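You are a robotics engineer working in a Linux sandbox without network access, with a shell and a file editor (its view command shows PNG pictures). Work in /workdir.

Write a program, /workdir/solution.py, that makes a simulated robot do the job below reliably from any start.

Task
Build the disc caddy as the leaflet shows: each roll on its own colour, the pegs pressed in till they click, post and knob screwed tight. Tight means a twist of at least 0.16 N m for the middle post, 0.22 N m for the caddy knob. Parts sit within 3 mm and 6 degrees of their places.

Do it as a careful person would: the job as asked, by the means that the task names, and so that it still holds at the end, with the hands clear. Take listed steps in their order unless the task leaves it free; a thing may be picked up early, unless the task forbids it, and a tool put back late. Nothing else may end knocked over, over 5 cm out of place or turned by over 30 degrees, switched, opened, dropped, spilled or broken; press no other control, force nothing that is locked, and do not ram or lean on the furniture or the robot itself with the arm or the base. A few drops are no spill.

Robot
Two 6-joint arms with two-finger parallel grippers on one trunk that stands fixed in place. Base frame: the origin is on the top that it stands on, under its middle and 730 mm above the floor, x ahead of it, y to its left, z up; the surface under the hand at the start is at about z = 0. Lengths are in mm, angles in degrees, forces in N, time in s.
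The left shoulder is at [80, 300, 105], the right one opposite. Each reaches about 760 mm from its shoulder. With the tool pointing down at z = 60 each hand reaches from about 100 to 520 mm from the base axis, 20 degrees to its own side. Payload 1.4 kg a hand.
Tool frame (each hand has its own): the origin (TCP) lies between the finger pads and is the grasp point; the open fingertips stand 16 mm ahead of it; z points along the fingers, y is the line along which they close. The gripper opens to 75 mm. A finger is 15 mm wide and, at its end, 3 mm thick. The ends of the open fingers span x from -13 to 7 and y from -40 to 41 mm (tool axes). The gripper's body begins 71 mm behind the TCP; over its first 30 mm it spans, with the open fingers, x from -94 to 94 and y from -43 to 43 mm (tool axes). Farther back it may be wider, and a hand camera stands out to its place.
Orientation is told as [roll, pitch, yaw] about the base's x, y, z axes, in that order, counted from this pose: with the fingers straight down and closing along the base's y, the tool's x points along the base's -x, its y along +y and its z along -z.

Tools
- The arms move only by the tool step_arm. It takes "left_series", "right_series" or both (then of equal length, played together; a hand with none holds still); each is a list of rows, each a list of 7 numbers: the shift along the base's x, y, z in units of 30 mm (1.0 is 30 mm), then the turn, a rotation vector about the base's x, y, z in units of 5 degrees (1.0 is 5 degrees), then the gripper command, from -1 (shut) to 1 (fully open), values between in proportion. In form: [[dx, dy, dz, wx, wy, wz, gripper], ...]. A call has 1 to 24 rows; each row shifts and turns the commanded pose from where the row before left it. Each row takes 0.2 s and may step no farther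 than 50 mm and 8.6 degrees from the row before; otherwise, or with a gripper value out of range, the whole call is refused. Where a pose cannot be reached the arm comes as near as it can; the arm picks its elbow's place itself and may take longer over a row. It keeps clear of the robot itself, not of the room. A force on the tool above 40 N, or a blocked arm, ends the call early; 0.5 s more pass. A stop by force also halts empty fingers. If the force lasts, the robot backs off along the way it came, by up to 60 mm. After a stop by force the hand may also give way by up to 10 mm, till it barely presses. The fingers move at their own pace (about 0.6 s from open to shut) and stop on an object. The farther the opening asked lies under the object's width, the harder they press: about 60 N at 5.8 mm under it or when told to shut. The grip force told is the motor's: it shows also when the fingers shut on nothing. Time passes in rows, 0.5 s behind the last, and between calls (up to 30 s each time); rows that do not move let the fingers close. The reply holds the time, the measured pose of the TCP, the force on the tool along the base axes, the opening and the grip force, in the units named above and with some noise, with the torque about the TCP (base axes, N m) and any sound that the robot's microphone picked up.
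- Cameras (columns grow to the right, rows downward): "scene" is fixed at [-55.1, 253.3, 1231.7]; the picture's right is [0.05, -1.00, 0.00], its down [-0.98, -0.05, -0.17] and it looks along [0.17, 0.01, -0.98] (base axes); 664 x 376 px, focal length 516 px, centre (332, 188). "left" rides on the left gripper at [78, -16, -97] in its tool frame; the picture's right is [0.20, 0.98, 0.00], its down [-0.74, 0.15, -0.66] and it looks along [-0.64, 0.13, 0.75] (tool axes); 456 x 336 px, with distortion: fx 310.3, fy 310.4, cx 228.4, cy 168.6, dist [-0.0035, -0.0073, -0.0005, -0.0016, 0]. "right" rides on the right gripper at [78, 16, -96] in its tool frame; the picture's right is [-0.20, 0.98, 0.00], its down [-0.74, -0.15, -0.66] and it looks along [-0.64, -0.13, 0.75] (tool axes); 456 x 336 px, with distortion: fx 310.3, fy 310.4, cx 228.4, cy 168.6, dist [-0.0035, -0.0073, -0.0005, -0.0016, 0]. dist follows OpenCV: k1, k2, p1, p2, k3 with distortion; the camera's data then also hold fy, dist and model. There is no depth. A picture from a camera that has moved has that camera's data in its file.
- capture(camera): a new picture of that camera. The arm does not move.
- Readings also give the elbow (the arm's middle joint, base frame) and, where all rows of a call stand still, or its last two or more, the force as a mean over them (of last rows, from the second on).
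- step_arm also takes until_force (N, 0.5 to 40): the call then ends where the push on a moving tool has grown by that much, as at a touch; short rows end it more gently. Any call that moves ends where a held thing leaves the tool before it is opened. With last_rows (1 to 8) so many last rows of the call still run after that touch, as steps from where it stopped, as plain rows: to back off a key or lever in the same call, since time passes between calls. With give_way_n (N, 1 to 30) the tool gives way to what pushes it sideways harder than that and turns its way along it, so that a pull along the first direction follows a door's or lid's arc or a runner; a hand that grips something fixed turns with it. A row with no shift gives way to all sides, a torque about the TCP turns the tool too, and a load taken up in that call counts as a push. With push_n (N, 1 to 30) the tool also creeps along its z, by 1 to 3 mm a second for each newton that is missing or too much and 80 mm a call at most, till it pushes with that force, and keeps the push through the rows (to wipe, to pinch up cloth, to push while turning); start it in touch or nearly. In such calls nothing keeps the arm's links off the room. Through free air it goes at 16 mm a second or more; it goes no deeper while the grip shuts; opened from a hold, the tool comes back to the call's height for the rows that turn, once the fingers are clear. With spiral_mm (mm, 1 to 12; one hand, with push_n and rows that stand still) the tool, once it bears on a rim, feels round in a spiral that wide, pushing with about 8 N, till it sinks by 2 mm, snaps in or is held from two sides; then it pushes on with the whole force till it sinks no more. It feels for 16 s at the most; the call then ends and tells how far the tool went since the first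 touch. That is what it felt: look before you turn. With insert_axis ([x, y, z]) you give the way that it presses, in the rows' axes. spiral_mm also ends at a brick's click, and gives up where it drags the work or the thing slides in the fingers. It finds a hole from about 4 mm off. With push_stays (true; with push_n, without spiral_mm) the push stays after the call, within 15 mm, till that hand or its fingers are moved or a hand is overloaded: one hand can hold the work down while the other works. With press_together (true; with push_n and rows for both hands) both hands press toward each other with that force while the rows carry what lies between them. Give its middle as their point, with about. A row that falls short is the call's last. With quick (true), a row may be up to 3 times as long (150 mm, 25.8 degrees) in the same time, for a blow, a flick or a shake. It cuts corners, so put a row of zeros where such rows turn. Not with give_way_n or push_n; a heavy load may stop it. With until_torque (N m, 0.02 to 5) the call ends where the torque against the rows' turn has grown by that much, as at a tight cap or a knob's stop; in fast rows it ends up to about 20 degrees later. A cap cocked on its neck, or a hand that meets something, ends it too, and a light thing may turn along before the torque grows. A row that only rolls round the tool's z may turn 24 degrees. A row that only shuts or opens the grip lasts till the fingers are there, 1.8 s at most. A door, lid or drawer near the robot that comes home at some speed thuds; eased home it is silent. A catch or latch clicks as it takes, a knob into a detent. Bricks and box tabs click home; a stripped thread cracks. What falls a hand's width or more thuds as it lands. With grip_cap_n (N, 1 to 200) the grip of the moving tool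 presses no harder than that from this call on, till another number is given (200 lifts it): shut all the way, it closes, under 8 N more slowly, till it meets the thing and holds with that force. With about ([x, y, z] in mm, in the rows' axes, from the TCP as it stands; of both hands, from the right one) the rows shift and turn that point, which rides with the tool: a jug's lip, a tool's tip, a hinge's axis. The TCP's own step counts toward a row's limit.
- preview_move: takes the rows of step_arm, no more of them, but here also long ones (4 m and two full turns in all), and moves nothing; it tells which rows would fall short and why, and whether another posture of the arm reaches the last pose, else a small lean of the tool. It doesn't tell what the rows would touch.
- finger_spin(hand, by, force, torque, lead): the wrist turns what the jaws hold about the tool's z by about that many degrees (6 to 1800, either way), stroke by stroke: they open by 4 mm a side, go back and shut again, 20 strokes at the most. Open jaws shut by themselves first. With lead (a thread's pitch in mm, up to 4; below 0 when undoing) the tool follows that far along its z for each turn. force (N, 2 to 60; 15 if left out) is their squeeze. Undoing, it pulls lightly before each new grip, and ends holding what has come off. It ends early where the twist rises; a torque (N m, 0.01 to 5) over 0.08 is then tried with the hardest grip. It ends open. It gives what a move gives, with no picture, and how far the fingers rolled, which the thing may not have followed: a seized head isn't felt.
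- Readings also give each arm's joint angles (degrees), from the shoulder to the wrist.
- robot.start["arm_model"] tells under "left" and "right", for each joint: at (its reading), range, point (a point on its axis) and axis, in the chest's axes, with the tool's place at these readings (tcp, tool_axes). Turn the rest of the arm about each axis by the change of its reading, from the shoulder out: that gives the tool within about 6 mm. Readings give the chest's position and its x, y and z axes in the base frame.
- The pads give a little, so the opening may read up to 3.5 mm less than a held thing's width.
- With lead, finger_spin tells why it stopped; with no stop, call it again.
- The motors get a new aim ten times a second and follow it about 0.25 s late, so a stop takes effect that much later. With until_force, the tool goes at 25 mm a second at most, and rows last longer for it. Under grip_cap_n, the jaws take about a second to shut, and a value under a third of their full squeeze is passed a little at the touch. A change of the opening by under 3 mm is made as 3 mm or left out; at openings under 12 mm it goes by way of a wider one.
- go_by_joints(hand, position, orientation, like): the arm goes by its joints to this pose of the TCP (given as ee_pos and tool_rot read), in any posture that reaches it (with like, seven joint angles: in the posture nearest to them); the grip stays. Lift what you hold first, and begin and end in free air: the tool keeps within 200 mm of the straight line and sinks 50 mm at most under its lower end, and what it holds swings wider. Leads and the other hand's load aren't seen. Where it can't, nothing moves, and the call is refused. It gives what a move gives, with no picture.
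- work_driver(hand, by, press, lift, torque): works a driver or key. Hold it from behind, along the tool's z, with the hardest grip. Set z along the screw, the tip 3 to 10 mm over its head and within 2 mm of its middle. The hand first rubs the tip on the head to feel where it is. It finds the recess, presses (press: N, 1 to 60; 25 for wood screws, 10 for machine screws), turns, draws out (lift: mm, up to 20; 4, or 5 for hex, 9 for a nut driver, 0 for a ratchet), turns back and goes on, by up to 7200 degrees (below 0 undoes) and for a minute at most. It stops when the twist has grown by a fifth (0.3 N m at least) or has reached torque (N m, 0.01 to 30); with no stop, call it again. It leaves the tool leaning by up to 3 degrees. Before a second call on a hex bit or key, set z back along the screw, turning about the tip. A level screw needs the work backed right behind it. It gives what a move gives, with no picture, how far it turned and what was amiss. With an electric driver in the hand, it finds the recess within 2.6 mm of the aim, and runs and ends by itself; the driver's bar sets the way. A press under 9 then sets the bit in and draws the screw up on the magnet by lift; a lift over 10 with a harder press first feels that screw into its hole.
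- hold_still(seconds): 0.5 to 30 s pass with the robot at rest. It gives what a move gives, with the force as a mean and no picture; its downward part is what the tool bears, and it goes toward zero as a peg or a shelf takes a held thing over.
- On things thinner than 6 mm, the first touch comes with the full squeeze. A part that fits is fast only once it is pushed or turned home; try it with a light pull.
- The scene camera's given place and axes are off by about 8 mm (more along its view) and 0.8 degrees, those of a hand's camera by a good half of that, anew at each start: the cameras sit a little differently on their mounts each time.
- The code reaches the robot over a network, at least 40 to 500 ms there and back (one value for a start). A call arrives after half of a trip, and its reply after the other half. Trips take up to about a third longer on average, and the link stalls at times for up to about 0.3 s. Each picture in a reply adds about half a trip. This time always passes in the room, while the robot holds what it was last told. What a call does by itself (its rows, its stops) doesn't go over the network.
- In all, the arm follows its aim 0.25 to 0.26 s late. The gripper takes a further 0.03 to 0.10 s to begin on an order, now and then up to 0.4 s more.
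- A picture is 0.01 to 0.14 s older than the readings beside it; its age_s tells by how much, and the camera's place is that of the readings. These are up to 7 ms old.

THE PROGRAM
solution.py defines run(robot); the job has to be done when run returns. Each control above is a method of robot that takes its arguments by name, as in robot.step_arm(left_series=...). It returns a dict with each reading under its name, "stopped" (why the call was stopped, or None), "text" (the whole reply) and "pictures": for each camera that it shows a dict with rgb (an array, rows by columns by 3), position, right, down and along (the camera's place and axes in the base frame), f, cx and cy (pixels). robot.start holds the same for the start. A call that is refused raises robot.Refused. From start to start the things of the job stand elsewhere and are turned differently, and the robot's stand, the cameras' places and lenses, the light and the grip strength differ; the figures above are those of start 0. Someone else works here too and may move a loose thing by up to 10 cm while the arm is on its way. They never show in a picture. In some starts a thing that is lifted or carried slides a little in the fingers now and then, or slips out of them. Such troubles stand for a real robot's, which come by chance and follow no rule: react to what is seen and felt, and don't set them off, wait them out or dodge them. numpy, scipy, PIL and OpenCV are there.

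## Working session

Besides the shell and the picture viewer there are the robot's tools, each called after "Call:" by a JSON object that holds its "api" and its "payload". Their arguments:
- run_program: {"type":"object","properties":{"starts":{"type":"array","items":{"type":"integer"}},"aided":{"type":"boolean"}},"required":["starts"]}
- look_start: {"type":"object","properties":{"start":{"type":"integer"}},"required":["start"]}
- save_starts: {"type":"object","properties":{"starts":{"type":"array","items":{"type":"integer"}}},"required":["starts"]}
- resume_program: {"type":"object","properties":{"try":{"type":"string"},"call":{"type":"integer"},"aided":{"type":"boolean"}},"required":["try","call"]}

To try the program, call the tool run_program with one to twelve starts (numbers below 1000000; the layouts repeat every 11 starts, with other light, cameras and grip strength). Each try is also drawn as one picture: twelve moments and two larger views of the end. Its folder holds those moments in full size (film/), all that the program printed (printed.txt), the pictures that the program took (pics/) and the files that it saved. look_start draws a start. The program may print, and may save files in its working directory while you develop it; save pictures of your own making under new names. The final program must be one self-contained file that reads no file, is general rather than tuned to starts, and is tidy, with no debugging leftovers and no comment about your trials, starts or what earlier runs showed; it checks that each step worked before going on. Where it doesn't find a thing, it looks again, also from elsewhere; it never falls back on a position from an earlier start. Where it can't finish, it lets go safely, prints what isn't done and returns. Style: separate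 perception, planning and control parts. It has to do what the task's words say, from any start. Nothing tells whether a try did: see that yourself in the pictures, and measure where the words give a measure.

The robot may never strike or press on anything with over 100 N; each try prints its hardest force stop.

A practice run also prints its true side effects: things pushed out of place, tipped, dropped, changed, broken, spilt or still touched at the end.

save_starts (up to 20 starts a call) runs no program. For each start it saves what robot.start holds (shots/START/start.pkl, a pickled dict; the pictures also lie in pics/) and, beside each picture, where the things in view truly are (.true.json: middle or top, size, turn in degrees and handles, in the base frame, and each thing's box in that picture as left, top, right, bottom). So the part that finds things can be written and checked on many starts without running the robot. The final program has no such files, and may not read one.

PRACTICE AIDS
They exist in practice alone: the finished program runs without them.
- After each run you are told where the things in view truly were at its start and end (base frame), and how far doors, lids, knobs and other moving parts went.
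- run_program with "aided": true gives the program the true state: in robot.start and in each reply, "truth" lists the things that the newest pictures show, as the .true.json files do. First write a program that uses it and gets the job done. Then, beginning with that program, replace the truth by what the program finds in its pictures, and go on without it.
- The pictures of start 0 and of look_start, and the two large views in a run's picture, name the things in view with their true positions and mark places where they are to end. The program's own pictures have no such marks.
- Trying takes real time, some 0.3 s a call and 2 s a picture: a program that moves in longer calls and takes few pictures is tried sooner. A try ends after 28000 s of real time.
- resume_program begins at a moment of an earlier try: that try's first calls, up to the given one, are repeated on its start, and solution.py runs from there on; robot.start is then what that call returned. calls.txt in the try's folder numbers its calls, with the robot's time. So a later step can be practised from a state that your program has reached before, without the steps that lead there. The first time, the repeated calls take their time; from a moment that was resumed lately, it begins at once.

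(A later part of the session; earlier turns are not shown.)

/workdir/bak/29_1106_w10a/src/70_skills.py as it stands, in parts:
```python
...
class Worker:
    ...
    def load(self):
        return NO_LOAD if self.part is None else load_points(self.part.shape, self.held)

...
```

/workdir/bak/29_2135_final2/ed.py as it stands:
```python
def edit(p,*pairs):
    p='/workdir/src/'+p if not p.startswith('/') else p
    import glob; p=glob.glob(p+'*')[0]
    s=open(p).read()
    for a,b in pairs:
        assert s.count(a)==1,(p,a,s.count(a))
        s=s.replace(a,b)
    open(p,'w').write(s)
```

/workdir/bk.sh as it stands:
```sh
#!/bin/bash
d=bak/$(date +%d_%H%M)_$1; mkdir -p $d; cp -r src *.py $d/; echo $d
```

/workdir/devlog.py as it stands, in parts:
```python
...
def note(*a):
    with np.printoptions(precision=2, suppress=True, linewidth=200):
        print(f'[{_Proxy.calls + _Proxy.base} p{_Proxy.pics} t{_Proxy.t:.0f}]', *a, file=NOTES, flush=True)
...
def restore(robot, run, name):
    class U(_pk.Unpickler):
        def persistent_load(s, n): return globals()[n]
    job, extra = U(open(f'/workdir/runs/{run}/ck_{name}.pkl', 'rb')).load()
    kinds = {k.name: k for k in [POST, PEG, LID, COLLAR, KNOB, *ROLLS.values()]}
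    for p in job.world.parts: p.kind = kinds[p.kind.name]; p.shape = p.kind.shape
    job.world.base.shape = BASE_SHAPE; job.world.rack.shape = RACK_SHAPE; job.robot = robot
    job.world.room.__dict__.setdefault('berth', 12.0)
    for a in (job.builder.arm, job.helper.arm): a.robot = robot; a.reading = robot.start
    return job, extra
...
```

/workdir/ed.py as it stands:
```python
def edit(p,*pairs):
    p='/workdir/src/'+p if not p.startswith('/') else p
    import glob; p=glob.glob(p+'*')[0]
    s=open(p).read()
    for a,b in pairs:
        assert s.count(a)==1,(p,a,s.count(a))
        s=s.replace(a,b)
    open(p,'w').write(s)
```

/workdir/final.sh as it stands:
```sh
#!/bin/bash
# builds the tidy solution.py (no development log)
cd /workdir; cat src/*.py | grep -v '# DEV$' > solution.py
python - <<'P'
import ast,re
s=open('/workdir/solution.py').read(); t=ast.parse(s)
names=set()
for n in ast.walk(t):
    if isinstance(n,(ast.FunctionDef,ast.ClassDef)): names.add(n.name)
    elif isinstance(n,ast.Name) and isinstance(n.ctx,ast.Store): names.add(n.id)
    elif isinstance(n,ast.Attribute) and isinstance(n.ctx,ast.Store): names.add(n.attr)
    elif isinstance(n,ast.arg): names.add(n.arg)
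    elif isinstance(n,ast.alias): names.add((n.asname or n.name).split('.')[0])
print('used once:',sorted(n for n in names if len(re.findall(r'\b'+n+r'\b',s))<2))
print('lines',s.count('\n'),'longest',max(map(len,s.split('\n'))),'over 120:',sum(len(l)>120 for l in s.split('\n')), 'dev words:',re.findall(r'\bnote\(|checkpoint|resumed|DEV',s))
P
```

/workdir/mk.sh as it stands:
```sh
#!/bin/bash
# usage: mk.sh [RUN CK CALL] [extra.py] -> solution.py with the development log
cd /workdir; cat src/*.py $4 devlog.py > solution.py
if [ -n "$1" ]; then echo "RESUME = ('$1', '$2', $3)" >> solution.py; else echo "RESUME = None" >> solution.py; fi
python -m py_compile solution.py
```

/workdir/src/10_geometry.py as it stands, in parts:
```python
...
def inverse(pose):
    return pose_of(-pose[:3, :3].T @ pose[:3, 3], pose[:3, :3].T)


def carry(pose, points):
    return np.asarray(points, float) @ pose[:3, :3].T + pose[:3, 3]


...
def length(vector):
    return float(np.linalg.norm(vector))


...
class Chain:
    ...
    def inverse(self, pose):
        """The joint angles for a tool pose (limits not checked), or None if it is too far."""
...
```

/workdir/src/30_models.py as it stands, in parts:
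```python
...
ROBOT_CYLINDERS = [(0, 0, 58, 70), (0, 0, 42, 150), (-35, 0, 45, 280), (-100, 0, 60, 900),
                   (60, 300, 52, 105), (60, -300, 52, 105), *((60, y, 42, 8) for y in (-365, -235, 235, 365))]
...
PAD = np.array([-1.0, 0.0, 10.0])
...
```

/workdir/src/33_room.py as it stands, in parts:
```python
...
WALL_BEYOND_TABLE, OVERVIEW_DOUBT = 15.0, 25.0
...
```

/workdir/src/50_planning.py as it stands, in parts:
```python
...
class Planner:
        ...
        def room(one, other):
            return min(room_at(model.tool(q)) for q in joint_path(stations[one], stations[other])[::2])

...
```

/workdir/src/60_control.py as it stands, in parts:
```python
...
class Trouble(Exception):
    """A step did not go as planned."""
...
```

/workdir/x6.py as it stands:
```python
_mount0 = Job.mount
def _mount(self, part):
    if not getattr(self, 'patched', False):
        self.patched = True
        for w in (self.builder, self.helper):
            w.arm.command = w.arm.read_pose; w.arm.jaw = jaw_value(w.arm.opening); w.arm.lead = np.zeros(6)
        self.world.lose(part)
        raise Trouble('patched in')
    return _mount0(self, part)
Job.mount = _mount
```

```bash
cd /workdir && python3 - <<'E'
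import glob,json
for s in sorted(int(d.split('/')[-1]) for d in glob.glob('shots/*')):
    if s%11==9:
        for f in glob.glob(f'shots/{s}/**/*.true.json',recursive=True):
            d=json.load(open(f)); d=d if isinstance(d,list) else d.get('things',d)
            for t in d:
                if 'knob' in str(t.get('name',t)): print(s,f.split('/')[-1],{k:v for k,v in t.items() if k in('name','middle','top')})
E
grep -E "sighted|calibrated" runs/079_start196/notes.txt | cut -c1-220;  sed -n '/\[883 p146.*grip knob None/,$p' runs/079_start196/notes.txt | grep -E "locate knob|grasp miss|opening" | head; grep -E "calibrated right" runs/07[47]_start*/notes.txt | cut -c1-220
```

```text
[45 p18 t77] sighted [263.75  47.39  -0.8 ] 0.67 322
[45 p18 t77] sighted [262.88  44.54   1.21] 0.71 352
[45 p18 t77] sighted [260.67  43.06   1.4 ] 0.81 555
[45 p18 t77] sighted [260.66  43.95   1.11] 0.69 349
[45 p18 t77] sighted [257.81  41.36   2.2 ] 0.72 392
[45 p18 t77] sighted [255.76  41.26   1.39] 0.68 354
[45 p18 t77] sighted [258.51  41.19   1.36] 0.78 513
[45 p18 t77] sighted [256.17  39.96   0.77] 0.73 429
[45 p18 t77] calibrated left 8 [-0.    0.45 -0.46  0.63  0.07 -0.77 -0.01  0.06 -0.4  -0.5   0.06  0.13] [258.78  44.93   0.27] [1.36 2.97 1.74 1.58 2.06 4.22 4.32 3.48]
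[64 p26 t137] sighted [278.31  56.56   7.81] 0.7 341
[64 p26 t137] sighted [276.64  65.32  11.26] 0.72 371
[64 p26 t137] sighted [267.27  75.21  11.68] 0.78 516
[64 p26 t137] sighted [273.35  70.96  22.13] 0.73 331
[64 p26 t137] sighted [261.54  78.39  30.69] 0.68 313
[64 p26 t137] sighted [262.2   76.78  21.48] 0.72 321
[64 p26 t137] sighted [266.43  76.43   9.62] 0.83 590
[64 p26 t137] sighted [253.89  82.13  13.89] 0.76 441
[64 p26 t137] calibrated right 8 [-0.    0.34  0.6   3.92 -1.61 -4.3   0.01  0.01  0.38  0.72  0.06  0.07] [241.39  50.37   0.03] [3.09 1.33 1.75 0.8  1.52 0.8  2.89 2.83]
[902 p147 t1307] locate knob [-7.21 11.16 -0.25] 0.91 51 0.62
[906 p148 t1312] locate knob [-3.37  1.87  0.02] 0.75 82 0.52
[908 p149 t1315] locate knob [-0.15  0.06  0.14] 0.81 97 0.52
[908 p149 t1315] grasp miss 2.4923007215446926 [ 0.1  -0.67 -0.39]
[910 p149 t1318] opening 34.0 57.1 held [ 7.25 -0.07 32.8 ]
[923 p151 t1340] locate knob [-0.2  -1.17  0.1 ] 0.81 95 0.54
[935 p152 t1360] locate knob [ 5.94 -5.06  0.02] 0.94 48 0.58
[938 p153 t1364] locate knob [0.5  1.39 1.56] 0.82 88 0.54
[940 p154 t1367] locate knob [-0.85  0.27  2.  ] 0.87 103 0.46
[940 p154 t1367] grasp miss 2.822875607381216 [-0.07  0.02  0.1 ]
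runs/074_start171/notes.txt:[2801 p111 t1424] calibrated right 4 [17.17 -0.43  0.86  1.24  1.49 -2.53  0.06  0.05  0.38 -0.43 -0.06  0.27] [ 54.36 335.74   0.04] [ 2.37  1.53  1.38 68.95]
runs/074_start171/notes.txt:[2826 p122 t1460] calibrated right 4 [19.24  0.94  1.22  0.81  0.44 -2.28 -0.04 -0.1   1.49 -0.49 -0.18  0.08] [ 28.58 337.55  -0.03] [  2.1    1.25 107.36   3.09]
runs/074_start171/notes.txt:[2851 p133 t1496] calibrated right 6 [15.02  0.64  0.62  0.51  2.54 -3.18  0.03 -0.09  1.63 -0.71 -0.39  0.1 ] [ 78.03 337.45   0.09] [ 1.27  2.11  1.68  1.79 67.32 81.49]
runs/074_start171/notes.txt:[2876 p144 t1533] calibrated right 5 [18.16 -0.02  2.28  0.14  3.1  -2.66 -0.   -0.14  1.21 -0.59 -0.35 -0.06] [ 46.02 335.81   0.11] [ 1.57  1.56  2.28 64.37 82.52]
runs/074_start171/notes.txt:[2902 p155 t1570] calibrated right 4 [22.1  -1.21  6.41 -2.44  5.62 -1.64 -0.19 -0.03 -0.73 -0.41 -0.18  0.12] [ 13.26 330.73   0.07] [ 2.1   5.07 56.05 92.73]
runs/074_start171/notes.txt:[2919 p163 t1591] calibrated right 6 [17.57 -1.51  1.91  0.18  2.14 -2.51  0.14  0.01  0.85 -0.92 -0.27  0.03] [ 50.37 335.34   0.08] [ 7.45  2.83  3.36  3.68 62.6  80.38]
runs/074_start174/notes.txt:[67 p26 t147] calibrated right 8 [-0.02  0.29  0.57  3.98 -1.66 -4.39  0.01  0.01  0.32  0.92 -0.05  0.09] [241.26  50.3    0.  ] [2.33 1.85 1.88 1.43 1.02 1.89 1.11 3.47]
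runs/077_start185/notes.txt:[63 p26 t148] calibrated right 8 [-0.    0.12  0.74  3.93 -1.6  -4.25  0.02  0.01  0.36  0.31  0.01 -0.01] [240.9   49.92   0.04] [2.48 3.31 0.49 1.08 1.75 1.12 3.44 2.37]
```

```bash
cd /workdir && grep -n "berth" src/*.py *.py | cut -c1-160; python3 - <<'E'
from ed import edit
edit('33',('WALL_BEYOND_TABLE, OVERVIEW_DOUBT = 15.0, 25.0','WALL_BEYOND_TABLE, OVERVIEW_DOUBT, BERTH = 15.0, 25.0, 12.0'),
('        self.berth = 12.0\n','        self.allowance = 0.0\n'),
('y.min() - self.right)) - self.berth','y.min() - self.right)) - BERTH + self.allowance'),
('''        """Keep less far from walls and leaflets. Gives whether there was any distance left to give up."""
        before, self.berth = self.berth, max(self.berth - 6, 0)
        return self.berth < before
''','''        """Keep less far from walls, leaflets and the robot's body. Gives whether any distance was left to give up."""
        before, self.allowance = self.allowance, min(self.allowance + BERTH / 2, BERTH)
        return self.allowance > before
'''))
edit('50',('''        self.cylinders = np.vstack([things, ROBOT_CYLINDERS, [(x, y, 60, 900) for x, y, _ in other_arm]])
''','''        body = np.subtract(ROBOT_CYLINDERS, (0, 0, world.room.allowance, 0))
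        self.cylinders = np.vstack([things, body, [(x, y, 60, 900) for x, y, _ in other_arm]])
'''))
edit('70',('''                if miss < 3:
                    break
        held = inverse(arm.tool) @ seen
''','''                if miss < 3:
                    break
            note("grasp left", length(carry(grasp, PAD) - carry(arm.tool, PAD)))  # DEV
            if length(carry(grasp, PAD) - carry(arm.tool, PAD)) > 8:
                raise Trouble(f"the hand does not get to the {kind.name}")
        held = inverse(arm.tool) @ seen
'''))
E
sed -i "s/setdefault('berth', 12.0)/setdefault('allowance', 0.0)/" devlog.py; grep -n "allowance" devlog.py; ./mk.sh 079_start196 18 927 x6.py; grep -h "grasp miss" runs/07[47]_start*/notes.txt | awk '{print int($6)}' | sort -n | uniq -c | tr '\n' ';'
```

```text
src/33_room.py:35:        self.berth = 12.0
src/33_room.py:75:        return float(min(leaflet.min(), self.left - y.max(), y.min() - self.right)) - self.berth
src/33_room.py:79:        before, self.berth = self.berth, max(self.berth - 6, 0)
src/33_room.py:80:        return self.berth < before
devlog.py:76:    job.world.room.__dict__.setdefault('berth', 12.0)
e2.py:4:        self.berth = 12.0
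e2.py:6:''','''        return float(min(leaflet.min(), self.left - y.max(), y.min() - self.right)) - self.berth
e2.py:9:        self.berth = max(self.berth - 6, 0)
e2.py:16:s=s.replace("job.robot = robot\n    for a in (job.builder.arm","job.robot = robot\n    job.world.room.__dict__.setdefault('berth', 12.0)\n    for a in 
solution.py:816:        self.berth = 12.0
solution.py:856:        return float(min(leaflet.min(), self.left - y.max(), y.min() - self.right)) - self.berth
solution.py:860:        before, self.berth = self.berth, max(self.berth - 6, 0)
solution.py:861:        return self.berth < before
t95.py:3:job.world.room.__dict__.setdefault('berth',12.0)
76:    job.world.room.__dict__.setdefault('allowance', 0.0)
     94 0;    230 1;    137 2;     50 3;     19 4;     12 5;      2 6;      3 7;      1 9;      1 12;
```

Call:
{"api": "resume_program", "payload": {"try": "078_start196", "call": 927, "aided": true}}

```text
start 196: the program ran to its end; ended at 1816 s after 353 calls; force stops 0; side effects: none; picture: runs/083_start196/film.png
truly, at the start (base frame, mm): caddy base middle [260.0, 47.0, 18.0], turned -88.0 degrees; disc roll middle [294.0, -179.0, 24.0], turned 75.0 degrees; disc roll middle [154.0, -114.0, 24.0], turned 102.0 degrees; disc roll middle [291.0, -107.0, 24.0], turned 88.0 degrees; disc roll middle [168.0, -195.0, 24.0], turned 83.0 degrees; disc roll middle [396.0, -104.0, 24.0], turned 94.0 degrees; caddy lid middle [482.0, 301.0, 13.0], turned 99.0 degrees; brass collar middle [375.0, -166.0, 8.0], turned 85.0 degrees; guide peg middle [189.0, 338.0, 48.0], turned 74.0 degrees; guide peg middle [177.0, 299.0, 48.0], turned 74.0 degrees; guide peg middle [166.0, 261.0, 48.0], turned 74.0 degrees; guide peg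 middle [155.0, 222.0, 48.0], turned 74.0 degrees; guide peg middle [235.0, 324.0, 48.0], turned 74.0 degrees; guide peg middle [223.0, 286.0, 48.0], turned 74.0 degrees; guide peg middle [212.0, 247.0, 48.0], turned 74.0 degrees; guide peg middle [201.0, 209.0, 48.0], turned 74.0 degrees
truly, at the end (base frame, mm): caddy base middle [260.0, 47.0, 18.0], turned -89.0 degrees; disc roll middle [203.0, 45.0, 46.0], turned 127.0 degrees; disc roll middle [245.0, -8.0, 46.0], turned 70.0 degrees; disc roll middle [308.0, 15.0, 46.0], turned 74.0 degrees; disc roll middle [307.0, 83.0, 46.0], turned 70.0 degrees; disc roll middle [241.0, 101.0, 46.0], turned 41.0 degrees; caddy lid middle [260.0, 48.0, 127.0], turned 61.0 degrees; brass collar middle [260.0, 47.0, 148.0], turned 58.0 degrees; guide peg middle [343.0, 79.0, 64.0], turned -56.0 degrees; guide peg middle [255.0, 135.0, 64.0], turned -25.0 degrees; guide peg middle [317.0, -21.0, 64.0], turned -13.0 degrees; guide peg middle [313.0, 118.0, 64.0], turned 19.0 degrees; guide peg middle [344.0, 19.0, 64.0], turned -50.0 degrees; middle post middle [260.0, 47.0, 94.0], turned -127.0 degrees; caddy knob middle [260.0, 47.0, 175.0], turned 92.0 degrees; blossom disc middle [248.0, -388.0, 35.0], turned -90.0 degrees
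Trouble: patched in
Trouble: the hand does not get to the knob
Trouble: the knob is out of reach
Trouble: the knob is out of reach
Trouble: the knob is out of reach
Trouble: something is in the way down
The caddy is built.
```

```bash
cd /workdir && cp bak/solution_final2.py solution.py; ./bk.sh w15a; grep -v settle runs/083_start196/notes.txt | grep -v "grip knob None" | grep -v "preview_move" | cut -c1-190 | sed 's/right hand out of reach, approached as far as the arm can//' | head -60
```

```text
bak/30_0036_w15a
[927 p0 t0] ===== knob
[927 p0 t0] TROUBLE patched in
[937 p3 t1298] search knob [(158.0, -338.0, 0.0, 0.48), (238.0, -375.0, 0.0, 0.27)]
[956 p3 t1307] grip knob -32 36
[963 p3 t1307] grip knob 20 32
[967 p4 t1323] locate knob [-5.23  5.04 -0.13] 0.95 41 0.68
[970 p5 t1327] locate knob [-3.92  2.66  0.22] 1.0 72 0.36
[971 p5 t1329]   ! step_arm [": row 1 (row 1: the arm would meet the robot's body; short by 4.0 mm and 0.0 degrees)"]
[972 p6 t1329] locate knob [ 0.07 -0.15  0.21] 0.99 73 0.37
[972 p6 t1329] grasp miss 24.817082074860334 [-0.8   0.43  0.17]
[973 p6 t1330]   ! step_arm [": row 1 (row 1: the arm would meet the robot's body; short by 5.0 mm and 0.0 degrees)"]
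[974 p6 t1331]   ! step_arm [": row 1 (row 1: the arm would meet the robot's body; short by 7.0 mm and 0.0 degrees)"]
[975 p6 t1332]   ! step_arm [": row 1 (row 1: the arm would meet the robot's body; short by 7.0 mm and 0.0 degrees)"]
[976 p7 t1332] locate knob [-0.17  0.08  0.33] 0.96 72 0.39
[976 p7 t1332] grasp miss 23.023851468309797 [-0.69  0.52  0.22]
[977 p7 t1334]   ! step_arm [": row 1 (row 1: the arm would meet the robot's body; short by 7.0 mm and 0.0 degrees)"]
[978 p7 t1335]   ! step_arm [": row 1 (row 1: the arm would meet the robot's body; short by 7.0 mm and 0.0 degrees)"]
[979 p7 t1336]   ! step_arm [": row 1 (row 1: the arm would meet the robot's body; short by 7.0 mm and 0.0 degrees)"]
[980 p8 t1336] locate knob [ 0.08 -0.02  0.39] 0.97 73 0.37
[980 p8 t1336] grasp miss 22.99135666454747 [-0.78  0.54  0.23]
[981 p8 t1337]   ! step_arm [": row 1 (row 1: the arm would meet the robot's body; short by 7.0 mm and 0.0 degrees)"]
[982 p8 t1338]   ! step_arm [": row 1 (row 1: the arm would meet the robot's body; short by 6.0 mm and 0.0 degrees)"]
[983 p8 t1339]   ! step_arm [": row 1 (row 1: the arm would meet the robot's body; short by 7.0 mm and 0.0 degrees)"]
[983 p8 t1339] grasp left 22.88971808739607
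[983 p8 t1339] TROUBLE the hand does not get to the knob
[1000 p8 t1356] TROUBLE the knob is out of reach
[1013 p8 t1356] TROUBLE the knob is out of reach
[1026 p8 t1356] TROUBLE the knob is out of reach
[1033 p11 t1383] search knob [(158.0, -345.0, 0.0, 0.49), (243.0, -382.0, 0.0, 0.26)]
[1036 p11 t1388] grip knob 0 21
[1043 p11 t1388] grip knob 20 34
[1047 p12 t1397] locate knob [-6.68 13.29 -0.12] 0.89 33 0.56
[1049 p12 t1402]   ! step_arm [": row 6 (row 6: the arm would meet the robot's body; short by 6.0 mm and 0.0 degrees)"]
[1050 p13 t1402] locate knob [-1.31 -0.64 -0.24] 0.92 77 0.67
[1051 p13 t1404]   ! step_arm [": row 1 (row 1: the arm would meet the robot's body; short by 9.0 mm and 1.0 degrees)"]
[1051 p13 t1404] TROUBLE something is in the way down
[1078 p13 t1411] grip knob -24 13
[1085 p13 t1411] grip knob 20 34
[1092 p14 t1433] locate knob [ 4.4  -0.05 -0.06] 0.94 31 0.55
[1095 p15 t1438] locate knob [-6.49  2.1  -0.61] 0.88 65 0.41
[1097 p16 t1441] locate knob [-0.54  0.3   0.08] 0.73 66 0.4
[1097 p16 t1441] grasp miss 3.0811393151452435 [-0.28 -0.48  0.27]
[1100 p17 t1444] locate knob [ 0.47  0.07 -0.44] 0.74 66 0.37
[1100 p17 t1444] grasp miss 0.7011669571115081 [ 0.2   0.03 -0.05]
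[1100 p17 t1444] grasp left 0.7011669571115081
[1101 p17 t1446] opening 34.0 56.5 held [-10.84  -0.22  33.49]
[1106 p18 t1455] held knob [0.95 0.03 0.49 0.01 0.07 0.  ] 0.95 53 [1.4  0.03 0.45 0.01 0.91 0.  ] 0.95 54
[1110 p18 t1461] down 3 [-0.19 -0.01  2.47] [-0.3  0.4  0.6]
[1111 p18 t1462] down -6 [-1.01  2.11 -0.6 ] [-0.6 -1.6  4.4]
[1114 p19 t1465] locate knob [-0.62  1.61 -1.13] 0.73 61 0.49
[1122 p19 t1471] grip knob 20 33
[1126 p20 t1481] locate knob [ 6.92 -2.29  0.01] 0.92 47 0.63
[1130 p21 t1486] locate knob [1.09 1.05 1.28] 0.85 90 0.55
[1132 p22 t1489] locate knob [-1.3   0.12  1.64] 0.84 99 0.34
[1132 p22 t1489] grasp miss 3.1519339996744367 [-0.16  0.   -0.16]
[1135 p23 t1492] locate knob [-1.33 -0.63  2.1 ] 0.9 106 0.44
[1135 p23 t1492] grasp miss 0.9995999066942058 [0.05 0.08 0.28]
[1136 p23 t1493] grasp left 0.6983112845306667
[1137 p23 t1495] opening 34.0 56.8 held [ 7.29  0.2  32.87]
[1138 p23 t1496] first stroke 1.0231907319351095 -103.9768092680649
```

```bash
cd /workdir && ./final.sh && ./mk.sh && python3 fake.py 0 2>&1 | tail -n 3
```

```text
used once: []
lines 2380 longest 120 over 120: 0 dev words: []
0 t 911 calls 444 pv 78 cpu 48 {'joint': (1.6, 'pink roll', 90), 'hand': (7.9, 'collar', 390), 'load': (8.1, 'peg', 236)}
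```

Call:
{"api": "run_program", "payload": {"starts": [206,207,208,209,210,211,212,213,214,215,216], "aided": true}}

```text
start 206: the program ran to its end; ended at 1546 s after 882 calls; force stops 0; side effects: none; picture: runs/084_start206/film.png
truly, at the start (base frame, mm): caddy base middle [283.0, 153.0, 18.0], turned -83.0 degrees; disc roll middle [295.0, -97.0, 24.0], turned 89.0 degrees; disc roll middle [106.0, 83.0, 24.0], turned 96.0 degrees; disc roll middle [264.0, -15.0, 24.0], turned 115.0 degrees; disc roll middle [159.0, -103.0, 24.0], turned 69.0 degrees; disc roll middle [368.0, -12.0, 24.0], turned 88.0 degrees; caddy lid middle [419.0, 441.0, 13.0], turned 86.0 degrees; brass collar middle [385.0, -79.0, 8.0], turned 109.0 degrees; guide peg middle [146.0, 507.0, 48.0], turned 112.0 degrees; guide peg middle [161.0, 470.0, 48.0], turned 112.0 degrees; guide peg middle [207.0, 359.0, 48.0], turned 112.0 degrees; guide peg middle [190.0, 525.0, 48.0], turned 112.0 degrees; guide peg middle [205.0, 488.0, 48.0], turned 112.0 degrees; guide peg middle [251.0, 377.0, 48.0], turned 112.0 degrees; middle post middle [316.0, -195.0, 72.0], turned 84.0 degrees; caddy knob middle [261.0, -208.0, 19.0], turned 105.0 degrees
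truly, at the end (base frame, mm): caddy base middle [282.0, 153.0, 18.0], turned -83.0 degrees; disc roll middle [225.0, 146.0, 46.0], turned 16.0 degrees; disc roll middle [273.0, 97.0, 46.0], turned 107.0 degrees; disc roll middle [332.0, 125.0, 46.0], turned 104.0 degrees; disc roll middle [324.0, 193.0, 46.0], turned 148.0 degrees; disc roll middle [257.0, 206.0, 46.0], turned -153.0 degrees; caddy lid middle [283.0, 153.0, 127.0], turned 33.0 degrees; brass collar middle [283.0, 153.0, 148.0], turned 116.0 degrees; guide peg middle [345.0, 91.0, 64.0], turned 62.0 degrees; guide peg middle [243.0, 74.0, 64.0], turned -3.0 degrees; guide peg middle [195.0, 167.0, 64.0], turned 1.0 degrees; guide peg middle [268.0, 240.0, 64.0], turned 29.0 degrees; guide peg middle [328.0, 229.0, 65.0], turned 45.0 degrees; guide peg middle [361.0, 194.0, 64.0], turned 118.0 degrees; guide peg middle [369.0, 134.0, 64.0], turned 46.0 degrees; guide peg middle [291.0, 65.0, 65.0], turned -3.0 degrees
The caddy is built.

start 207: the program ran to its end; ended at 1439 s after 1026 calls; force stops 0; side effects: none; picture: runs/084_start207/film.png
truly, at the start (base frame, mm): caddy base middle [260.0, 47.0, 18.0], turned -88.0 degrees; disc roll middle [294.0, -179.0, 24.0], turned 75.0 degrees; disc roll middle [154.0, -114.0, 24.0], turned 102.0 degrees; disc roll middle [291.0, -107.0, 24.0], turned 88.0 degrees; disc roll middle [168.0, -195.0, 24.0], turned 83.0 degrees; disc roll middle [396.0, -104.0, 24.0], turned 94.0 degrees; caddy lid middle [482.0, 301.0, 13.0], turned 99.0 degrees; brass collar middle [375.0, -166.0, 8.0], turned 85.0 degrees; guide peg middle [200.0, 376.0, 48.0], turned 74.0 degrees; guide peg middle [189.0, 338.0, 48.0], turned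 74.0 degrees; guide peg middle [177.0, 299.0, 48.0], turned 74.0 degrees; guide peg middle [166.0, 261.0, 48.0], turned 74.0 degrees; guide peg middle [155.0, 222.0, 48.0], turned 74.0 degrees; guide peg middle [246.0, 362.0, 48.0], turned 74.0 degrees; guide peg middle [235.0, 324.0, 48.0], turned 74.0 degrees; guide peg middle [223.0, 286.0, 48.0], turned 74.0 degrees
truly, at the end (base frame, mm): caddy base middle [260.0, 47.0, 18.0], turned -89.0 degrees; disc roll middle [203.0, 45.0, 46.0], turned 129.0 degrees; disc roll middle [245.0, -9.0, 46.0], turned 45.0 degrees; disc roll middle [309.0, 15.0, 46.0], turned 74.0 degrees; disc roll middle [306.0, 81.0, 46.0], turned 85.0 degrees; disc roll middle [242.0, 101.0, 46.0], turned 41.0 degrees; caddy lid middle [260.0, 47.0, 127.0], turned 47.0 degrees; brass collar middle [260.0, 47.0, 148.0], turned 130.0 degrees; guide peg middle [343.0, 79.0, 64.0], turned -51.0 degrees; guide peg middle [317.0, -21.0, 64.0], turned 74.0 degrees; guide peg middle [213.0, -28.0, 64.0], turned -39.0 degrees; guide peg middle [175.0, 69.0, 64.0], turned -30.0 degrees; guide peg middle [255.0, 135.0, 64.0], turned 118.0 degrees; guide peg middle [344.0, 19.0, 64.0], turned -102.0 degrees; guide peg middle [259.0, -41.0, 64.0], turned -19.0 degrees; guide peg middle [176.0, 21.0, 64.0], turned -19.0 degrees
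The caddy is built.

start 208: the program ran to its end; ended at 1460 s after 907 calls; force stops 0; side effects: none; picture: runs/084_start208/film.png
truly, at the start (base frame, mm): caddy base middle [297.0, 262.0, 18.0], turned -93.0 degrees; disc roll middle [290.0, 10.0, 24.0], turned 77.0 degrees; disc roll middle [125.0, 133.0, 24.0], turned 101.0 degrees; disc roll middle [273.0, 84.0, 24.0], turned 86.0 degrees; disc roll middle [187.0, 2.0, 24.0], turned 50.0 degrees; disc roll middle [384.0, 95.0, 24.0], turned 72.0 degrees; caddy lid middle [433.0, 531.0, 13.0], turned 90.0 degrees; brass collar middle [352.0, -2.0, 8.0], turned 79.0 degrees; guide peg middle [121.0, 588.0, 48.0], turned 108.0 degrees; guide peg middle [133.0, 550.0, 48.0], turned 108.0 degrees; guide peg middle [146.0, 512.0, 48.0], turned 108.0 degrees; guide peg middle [158.0, 474.0, 48.0], turned 108.0 degrees; guide peg middle [167.0, 603.0, 48.0], turned 108.0 degrees; guide peg middle [179.0, 565.0, 48.0], turned 108.0 degrees; guide peg middle [191.0, 527.0, 48.0], turned 108.0 degrees; middle post middle [436.0, -24.0, 72.0], turned 111.0 degrees
truly, at the end (base frame, mm): caddy base middle [297.0, 262.0, 18.0], turned -93.0 degrees; disc roll middle [238.0, 266.0, 46.0], turned -2.0 degrees; disc roll middle [275.0, 207.0, 46.0], turned 129.0 degrees; disc roll middle [341.0, 225.0, 46.0], turned 133.0 degrees; disc roll middle [345.0, 293.0, 46.0], turned 117.0 degrees; disc roll middle [282.0, 318.0, 46.0], turned 170.0 degrees; caddy lid middle [296.0, 262.0, 127.0], turned 49.0 degrees; brass collar middle [296.0, 263.0, 148.0], turned 116.0 degrees; guide peg middle [347.0, 190.0, 64.0], turned -36.0 degrees; guide peg middle [243.0, 192.0, 64.0], turned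 40.0 degrees; guide peg middle [213.0, 291.0, 64.0], turned -26.0 degrees; guide peg middle [298.0, 350.0, 64.0], turned 52.0 degrees; guide peg middle [381.0, 288.0, 64.0], turned 78.0 degrees; guide peg middle [378.0, 227.0, 64.0], turned 42.0 degrees; guide peg middle [289.0, 174.0, 64.0], turned 16.0 degrees; guide peg middle [210.0, 243.0, 64.0], turned 23.0 degrees
The caddy is built.

start 209: the program ran to its end; ended at 1399 s after 895 calls; force stops 0; side effects: none; picture: runs/084_start209/film.png
truly, at the start (base frame, mm): caddy base middle [283.0, 427.0, 18.0], turned -92.0 degrees; disc roll middle [227.0, 147.0, 24.0], turned 96.0 degrees; disc roll middle [172.0, 244.0, 24.0], turned 96.0 degrees; disc roll middle [243.0, 248.0, 24.0], turned 85.0 degrees; disc roll middle [114.0, 126.0, 24.0], turned 86.0 degrees; disc roll middle [351.0, 251.0, 24.0], turned 100.0 degrees; caddy lid middle [321.0, 715.0, 13.0], turned 97.0 degrees; brass collar middle [365.0, 179.0, 8.0], turned 81.0 degrees; guide peg middle [72.0, 715.0, 48.0], turned 90.0 degrees; guide peg middle [72.0, 675.0, 48.0], turned 90.0 degrees; guide peg middle [72.0, 635.0, 48.0], turned 90.0 degrees; guide peg middle [72.0, 595.0, 48.0], turned 90.0 degrees; guide peg middle [72.0, 555.0, 48.0], turned 90.0 degrees; guide peg middle [120.0, 715.0, 48.0], turned 90.0 degrees; guide peg middle [120.0, 675.0, 48.0], turned 90.0 degrees; guide peg middle [120.0, 635.0, 48.0], turned 90.0 degrees
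truly, at the end (base frame, mm): caddy base middle [283.0, 427.0, 18.0], turned -92.0 degrees; disc roll middle [225.0, 429.0, 46.0], turned 142.0 degrees; disc roll middle [264.0, 372.0, 46.0], turned 104.0 degrees; disc roll middle [329.0, 390.0, 46.0], turned 103.0 degrees; disc roll middle [331.0, 458.0, 46.0], turned 155.0 degrees; disc roll middle [267.0, 482.0, 46.0], turned 176.0 degrees; caddy lid middle [283.0, 426.0, 127.0], turned 68.0 degrees; brass collar middle [283.0, 427.0, 148.0], turned 138.0 degrees; guide peg middle [334.0, 355.0, 64.0], turned -77.0 degrees; guide peg middle [231.0, 356.0, 64.0], turned 15.0 degrees; guide peg middle [199.0, 455.0, 64.0], turned 52.0 degrees; guide peg middle [340.0, 494.0, 64.0], turned 18.0 degrees; guide peg middle [367.0, 454.0, 64.0], turned -60.0 degrees; guide peg middle [365.0, 393.0, 64.0], turned 41.0 degrees; guide peg middle [276.0, 339.0, 64.0], turned 20.0 degrees; guide peg middle [197.0, 406.0, 64.0], turned 79.0 degrees
The caddy is built.

start 210: the program ran to its end; ended at 1444 s after 939 calls; force stops 0; side effects: none; picture: runs/084_start210/film.png
truly, at the start (base frame, mm): caddy base middle [271.0, 271.0, 18.0], turned -95.0 degrees; disc roll middle [274.0, -3.0, 24.0], turned 86.0 degrees; disc roll middle [100.0, 146.0, 24.0], turned 88.0 degrees; disc roll middle [259.0, 116.0, 24.0], turned 91.0 degrees; disc roll middle [122.0, 42.0, 24.0], turned 100.0 degrees; disc roll middle [364.0, 59.0, 24.0], turned 64.0 degrees; caddy lid middle [434.0, 539.0, 13.0], turned 82.0 degrees; brass collar middle [376.0, -11.0, 8.0], turned 64.0 degrees; guide peg middle [171.0, 600.0, 48.0], turned 96.0 degrees; guide peg middle [175.0, 561.0, 48.0], turned 96.0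 degrees; guide peg middle [179.0, 521.0, 48.0], turned 96.0 degrees; guide peg middle [183.0, 481.0, 48.0], turned 96.0 degrees; guide peg middle [187.0, 441.0, 48.0], turned 96.0 degrees; guide peg middle [219.0, 605.0, 48.0], turned 96.0 degrees; guide peg middle [223.0, 565.0, 48.0], turned 96.0 degrees; guide peg middle [227.0, 526.0, 48.0], turned 96.0 degrees
truly, at the end (base frame, mm): caddy base middle [271.0, 271.0, 18.0], turned -95.0 degrees; disc roll middle [212.0, 277.0, 46.0], turned 7.0 degrees; disc roll middle [247.0, 217.0, 46.0], turned 128.0 degrees; disc roll middle [314.0, 233.0, 46.0], turned 134.0 degrees; disc roll middle [321.0, 300.0, 46.0], turned -134.0 degrees; disc roll middle [258.0, 328.0, 46.0], turned 163.0 degrees; caddy lid middle [270.0, 271.0, 127.0], turned 43.0 degrees; brass collar middle [270.0, 271.0, 148.0], turned 105.0 degrees; guide peg middle [319.0, 197.0, 64.0], turned 40.0 degrees; guide peg middle [188.0, 303.0, 64.0], turned -28.0 degrees; guide peg middle [275.0, 359.0, 64.0], turned 41.0 degrees; guide peg middle [331.0, 336.0, 64.0], turned 10.0 degrees; guide peg middle [356.0, 294.0, 64.0], turned 112.0 degrees; guide peg middle [350.0, 234.0, 64.0], turned 39.0 degrees; guide peg middle [260.0, 184.0, 64.0], turned 12.0 degrees; guide peg middle [184.0, 255.0, 64.0], turned -6.0 degrees
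Trouble: stopped on the way: stopped in row 7 (left hand): the held thing left the tool; the commanded pose is now the measured one
The caddy is built.

start 211: the program ran to its end; ended at 1339 s after 863 calls; force stops 0; side effects: none; picture: runs/084_start211/film.png
truly, at the start (base frame, mm): caddy base middle [322.0, 357.0, 18.0], turned -95.0 degrees; disc roll middle [296.0, 115.0, 24.0], turned 97.0 degrees; disc roll middle [134.0, 224.0, 24.0], turned 99.0 degrees; disc roll middle [214.0, 187.0, 24.0], turned 93.0 degrees; disc roll middle [107.0, 121.0, 24.0], turned 54.0 degrees; disc roll middle [320.0, 184.0, 24.0], turned 91.0 degrees; caddy lid middle [427.0, 602.0, 13.0], turned 86.0 degrees; brass collar middle [354.0, 70.0, 8.0], turned 82.0 degrees; guide peg middle [164.0, 708.0, 48.0], turned 75.0 degrees; guide peg middle [154.0, 670.0, 48.0], turned 75.0 degrees; guide peg middle [144.0, 631.0, 48.0], turned 75.0 degrees; guide peg middle [133.0, 593.0, 48.0], turned 75.0 degrees; guide peg middle [123.0, 554.0, 48.0], turned 75.0 degrees; guide peg middle [211.0, 696.0, 48.0], turned 75.0 degrees; guide peg middle [200.0, 657.0, 48.0], turned 75.0 degrees; guide peg middle [190.0, 619.0, 48.0], turned 75.0 degrees
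truly, at the end (base frame, mm): caddy base middle [322.0, 357.0, 18.0], turned -95.0 degrees; disc roll middle [264.0, 361.0, 46.0], turned -89.0 degrees; disc roll middle [300.0, 305.0, 46.0], turned -21.0 degrees; disc roll middle [366.0, 320.0, 46.0], turned 162.0 degrees; disc roll middle [372.0, 386.0, 46.0], turned 131.0 degrees; disc roll middle [310.0, 413.0, 46.0], turned 138.0 degrees; caddy lid middle [323.0, 357.0, 127.0], turned 59.0 degrees; brass collar middle [322.0, 357.0, 148.0], turned 126.0 degrees; guide peg middle [407.0, 380.0, 64.0], turned 75.0 degrees; guide peg middle [370.0, 283.0, 64.0], turned -7.0 degrees; guide peg middle [267.0, 288.0, 64.0], turned -9.0 degrees; guide peg middle [240.0, 389.0, 64.0], turned 23.0 degrees; guide peg middle [311.0, 269.0, 64.0], turned -3.0 degrees; guide peg middle [235.0, 340.0, 64.0], turned 59.0 degrees; guide peg middle [280.0, 434.0, 64.0], turned 38.0 degrees; guide peg middle [383.0, 421.0, 64.0], turned 23.0 degrees
The caddy is built.

start 212: the program ran to its end; ended at 1472 s after 945 calls; force stops 0; side effects: none; picture: runs/084_start212/film.png
truly, at the start (base frame, mm): caddy base middle [297.0, 276.0, 18.0], turned -91.0 degrees; disc roll middle [321.0, 17.0, 24.0], turned 86.0 degrees; disc roll middle [115.0, 109.0, 24.0], turned 126.0 degrees; disc roll middle [290.0, 112.0, 24.0], turned 83.0 degrees; disc roll middle [209.0, 62.0, 24.0], turned 102.0 degrees; disc roll middle [372.0, 121.0, 24.0], turned 73.0 degrees; caddy lid middle [401.0, 532.0, 13.0], turned 95.0 degrees; brass collar middle [393.0, 35.0, 8.0], turned 101.0 degrees; guide peg middle [146.0, 588.0, 48.0], turned 95.0 degrees; guide peg middle [149.0, 548.0, 48.0], turned 95.0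 degrees; guide peg middle [153.0, 508.0, 48.0], turned 95.0 degrees; guide peg middle [156.0, 468.0, 48.0], turned 95.0 degrees; guide peg middle [194.0, 592.0, 48.0], turned 95.0 degrees; guide peg middle [197.0, 552.0, 48.0], turned 95.0 degrees; guide peg middle [201.0, 512.0, 48.0], turned 95.0 degrees; middle post middle [353.0, -58.0, 72.0], turned 91.0 degrees
truly, at the end (base frame, mm): caddy base middle [296.0, 276.0, 18.0], turned -91.0 degrees; disc roll middle [238.0, 278.0, 46.0], turned 7.0 degrees; disc roll middle [277.0, 221.0, 46.0], turned 132.0 degrees; disc roll middle [342.0, 242.0, 46.0], turned 124.0 degrees; disc roll middle [344.0, 308.0, 46.0], turned 165.0 degrees; disc roll middle [281.0, 332.0, 46.0], turned 172.0 degrees; caddy lid middle [296.0, 277.0, 127.0], turned 53.0 degrees; brass collar middle [297.0, 276.0, 148.0], turned 137.0 degrees; guide peg middle [349.0, 205.0, 64.0], turned 39.0 degrees; guide peg middle [245.0, 204.0, 64.0], turned -5.0 degrees; guide peg middle [212.0, 303.0, 64.0], turned -34.0 degrees; guide peg middle [295.0, 365.0, 64.0], turned 40.0 degrees; guide peg middle [353.0, 344.0, 64.0], turned 76.0 degrees; guide peg middle [380.0, 304.0, 64.0], turned 58.0 degrees; guide peg middle [379.0, 244.0, 64.0], turned 35.0 degrees; guide peg middle [291.0, 188.0, 64.0], turned 8.0 degrees
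Trouble: the knob is not where it was
The caddy is built.

start 213: the program ran to its end; ended at 1328 s after 884 calls; force stops 0; side effects: none; picture: runs/084_start213/film.png
truly, at the start (base frame, mm): caddy base middle [318.0, 265.0, 18.0], turned -88.0 degrees; disc roll middle [307.0, -5.0, 24.0], turned 89.0 degrees; disc roll middle [124.0, 135.0, 24.0], turned 84.0 degrees; disc roll middle [205.0, 107.0, 24.0], turned 104.0 degrees; disc roll middle [221.0, -4.0, 24.0], turned 100.0 degrees; disc roll middle [295.0, 74.0, 24.0], turned 96.0 degrees; caddy lid middle [432.0, 516.0, 13.0], turned 93.0 degrees; brass collar middle [397.0, 6.0, 8.0], turned 122.0 degrees; guide peg middle [171.0, 592.0, 48.0], turned 66.0 degrees; guide peg middle [155.0, 556.0, 48.0], turned 66.0 degrees; guide peg middle [138.0, 519.0, 48.0], turned 66.0 degrees; guide peg middle [122.0, 483.0, 48.0], turned 66.0 degrees; guide peg middle [105.0, 447.0, 48.0], turned 66.0 degrees; guide peg middle [215.0, 573.0, 48.0], turned 66.0 degrees; guide peg middle [199.0, 536.0, 48.0], turned 66.0 degrees; guide peg middle [182.0, 500.0, 48.0], turned 66.0 degrees
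truly, at the end (base frame, mm): caddy base middle [318.0, 265.0, 18.0], turned -88.0 degrees; disc roll middle [260.0, 264.0, 46.0], turned 10.0 degrees; disc roll middle [302.0, 210.0, 46.0], turned 122.0 degrees; disc roll middle [364.0, 232.0, 46.0], turned 83.0 degrees; disc roll middle [363.0, 300.0, 46.0], turned 160.0 degrees; disc roll middle [297.0, 320.0, 46.0], turned -147.0 degrees; caddy lid middle [317.0, 264.0, 127.0], turned 54.0 degrees; brass collar middle [318.0, 265.0, 148.0], turned 148.0 degrees; guide peg middle [400.0, 298.0, 65.0], turned 23.0 degrees; guide peg middle [375.0, 197.0, 64.0], turned -27.0 degrees; guide peg middle [271.0, 190.0, 64.0], turned -40.0 degrees; guide peg middle [232.0, 286.0, 64.0], turned 20.0 degrees; guide peg middle [311.0, 353.0, 64.0], turned 24.0 degrees; guide peg middle [402.0, 237.0, 64.0], turned 6.0 degrees; guide peg middle [318.0, 176.0, 64.0], turned -24.0 degrees; guide peg middle [234.0, 238.0, 64.0], turned -23.0 degrees
The caddy is built.

start 214: the program ran to its end; ended at 1546 s after 938 calls; force stops 0; side effects: none; picture: runs/084_start214/film.png
truly, at the start (base frame, mm): caddy base middle [298.0, 257.0, 18.0], turned -81.0 degrees; disc roll middle [337.0, -38.0, 24.0], turned 119.0 degrees; disc roll middle [122.0, 160.0, 24.0], turned 117.0 degrees; disc roll middle [252.0, 74.0, 24.0], turned 88.0 degrees; disc roll middle [156.0, 62.0, 24.0], turned 56.0 degrees; disc roll middle [370.0, 69.0, 24.0], turned 111.0 degrees; caddy lid middle [414.0, 531.0, 13.0], turned 82.0 degrees; brass collar middle [436.0, 86.0, 8.0], turned 100.0 degrees; guide peg middle [184.0, 581.0, 48.0], turned 58.0 degrees; guide peg middle [163.0, 548.0, 48.0], turned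 58.0 degrees; guide peg middle [141.0, 514.0, 48.0], turned 58.0 degrees; guide peg middle [120.0, 480.0, 48.0], turned 58.0 degrees; guide peg middle [98.0, 447.0, 48.0], turned 58.0 degrees; guide peg middle [225.0, 556.0, 48.0], turned 58.0 degrees; guide peg middle [203.0, 522.0, 48.0], turned 58.0 degrees; guide peg middle [182.0, 488.0, 48.0], turned 58.0 degrees
truly, at the end (base frame, mm): caddy base middle [298.0, 257.0, 18.0], turned -81.0 degrees; disc roll middle [240.0, 248.0, 46.0], turned 38.0 degrees; disc roll middle [288.0, 200.0, 46.0], turned 158.0 degrees; disc roll middle [350.0, 231.0, 46.0], turned 149.0 degrees; disc roll middle [339.0, 297.0, 46.0], turned 127.0 degrees; disc roll middle [272.0, 308.0, 46.0], turned -136.0 degrees; caddy lid middle [298.0, 257.0, 127.0], turned 40.0 degrees; brass collar middle [297.0, 257.0, 148.0], turned 102.0 degrees; guide peg middle [375.0, 300.0, 64.0], turned 7.0 degrees; guide peg middle [362.0, 197.0, 64.0], turned -27.0 degrees; guide peg middle [260.0, 177.0, 64.0], turned -41.0 degrees; guide peg middle [210.0, 267.0, 65.0], turned -68.0 degrees; guide peg middle [281.0, 343.0, 64.0], turned -41.0 degrees; guide peg middle [384.0, 240.0, 64.0], turned 16.0 degrees; guide peg middle [308.0, 169.0, 64.0], turned -25.0 degrees; guide peg middle [218.0, 220.0, 64.0], turned -24.0 degrees
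The caddy is built.

start 215: the program ran to its end; ended at 1351 s after 1135 calls; force stops 0; side effects: none; picture: runs/084_start215/film.png
truly, at the start (base frame, mm): caddy base middle [248.0, 312.0, 18.0], turned -97.0 degrees; disc roll middle [270.0, 44.0, 24.0], turned 84.0 degrees; disc roll middle [156.0, 136.0, 24.0], turned 78.0 degrees; disc roll middle [254.0, 148.0, 24.0], turned 94.0 degrees; disc roll middle [190.0, 52.0, 24.0], turned 84.0 degrees; disc roll middle [374.0, 140.0, 24.0], turned 101.0 degrees; caddy lid middle [385.0, 576.0, 13.0], turned 86.0 degrees; brass collar middle [352.0, 52.0, 8.0], turned 107.0 degrees; guide peg middle [95.0, 658.0, 48.0], turned 104.0 degrees; guide peg middle [105.0, 619.0, 48.0], turned 104.0 degrees; guide peg middle [114.0, 581.0, 48.0], turned 104.0 degrees; guide peg middle [124.0, 542.0, 48.0], turned 104.0 degrees; guide peg middle [134.0, 503.0, 48.0], turned 104.0 degrees; guide peg middle [141.0, 670.0, 48.0], turned 104.0 degrees; guide peg middle [151.0, 631.0, 48.0], turned 104.0 degrees; guide peg middle [161.0, 592.0, 48.0], turned 104.0 degrees
truly, at the end (base frame, mm): caddy base middle [248.0, 312.0, 18.0], turned -97.0 degrees; disc roll middle [190.0, 319.0, 46.0], turned -104.0 degrees; disc roll middle [223.0, 259.0, 46.0], turned 63.0 degrees; disc roll middle [289.0, 272.0, 46.0], turned 130.0 degrees; disc roll middle [298.0, 339.0, 46.0], turned 140.0 degrees; disc roll middle [237.0, 368.0, 46.0], turned -171.0 degrees; caddy lid middle [248.0, 311.0, 127.0], turned 50.0 degrees; brass collar middle [248.0, 311.0, 148.0], turned 151.0 degrees; guide peg middle [293.0, 236.0, 64.0], turned 71.0 degrees; guide peg middle [190.0, 245.0, 64.0],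 turned 31.0 degrees; guide peg middle [167.0, 346.0, 64.0], turned 87.0 degrees; guide peg middle [256.0, 400.0, 65.0], turned 31.0 degrees; guide peg middle [311.0, 374.0, 64.0], turned 45.0 degrees; guide peg middle [334.0, 332.0, 64.0], turned -72.0 degrees; guide peg middle [327.0, 271.0, 64.0], turned 48.0 degrees; guide peg middle [234.0, 225.0, 65.0], turned 6.0 degrees
The caddy is built.

start 216: the program ran to its end; ended at 1683 s after 953 calls; force stops 0; side effects: none; picture: runs/084_start216/film.png
truly, at the start (base frame, mm): caddy base middle [281.0, 265.0, 18.0], turned -92.0 degrees; disc roll middle [305.0, 21.0, 24.0], turned 81.0 degrees; disc roll middle [94.0, 136.0, 24.0], turned 126.0 degrees; disc roll middle [303.0, 98.0, 24.0], turned 82.0 degrees; disc roll middle [195.0, -8.0, 24.0], turned 98.0 degrees; disc roll middle [392.0, 84.0, 24.0], turned 108.0 degrees; caddy lid middle [406.0, 522.0, 13.0], turned 89.0 degrees; brass collar middle [399.0, 4.0, 8.0], turned 110.0 degrees; guide peg middle [208.0, 626.0, 48.0], turned 69.0 degrees; guide peg middle [194.0, 589.0, 48.0], turned 69.0 degrees; guide peg middle [180.0, 552.0, 48.0], turned 69.0 degrees; guide peg middle [165.0, 514.0, 48.0], turned 69.0 degrees; guide peg middle [151.0, 477.0, 48.0], turned 69.0 degrees; guide peg middle [253.0, 609.0, 48.0], turned 69.0 degrees; guide peg middle [239.0, 572.0, 48.0], turned 69.0 degrees; guide peg middle [224.0, 534.0, 48.0], turned 69.0 degrees
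truly, at the end (base frame, mm): caddy base middle [281.0, 265.0, 18.0], turned -92.0 degrees; disc roll middle [224.0, 268.0, 46.0], turned -1.0 degrees; disc roll middle [260.0, 210.0, 46.0], turned 168.0 degrees; disc roll middle [326.0, 229.0, 46.0], turned 128.0 degrees; disc roll middle [328.0, 297.0, 46.0], turned 166.0 degrees; disc roll middle [265.0, 322.0, 46.0], turned -152.0 degrees; caddy lid middle [282.0, 265.0, 127.0], turned 46.0 degrees; brass collar middle [281.0, 266.0, 148.0], turned 118.0 degrees; guide peg middle [365.0, 293.0, 64.0], turned 81.0 degrees; guide peg middle [333.0, 194.0, 64.0], turned 0.0 degrees; guide peg middle [229.0, 194.0, 64.0], turned -30.0 degrees; guide peg middle [197.0, 293.0, 64.0], turned 34.0 degrees; guide peg middle [281.0, 354.0, 64.0], turned 10.0 degrees; guide peg middle [363.0, 232.0, 64.0], turned 51.0 degrees; guide peg middle [274.0, 177.0, 65.0], turned -19.0 degrees; guide peg middle [195.0, 244.0, 64.0], turned 67.0 degrees
Trouble: the collar is not where it was
The caddy is built.
```

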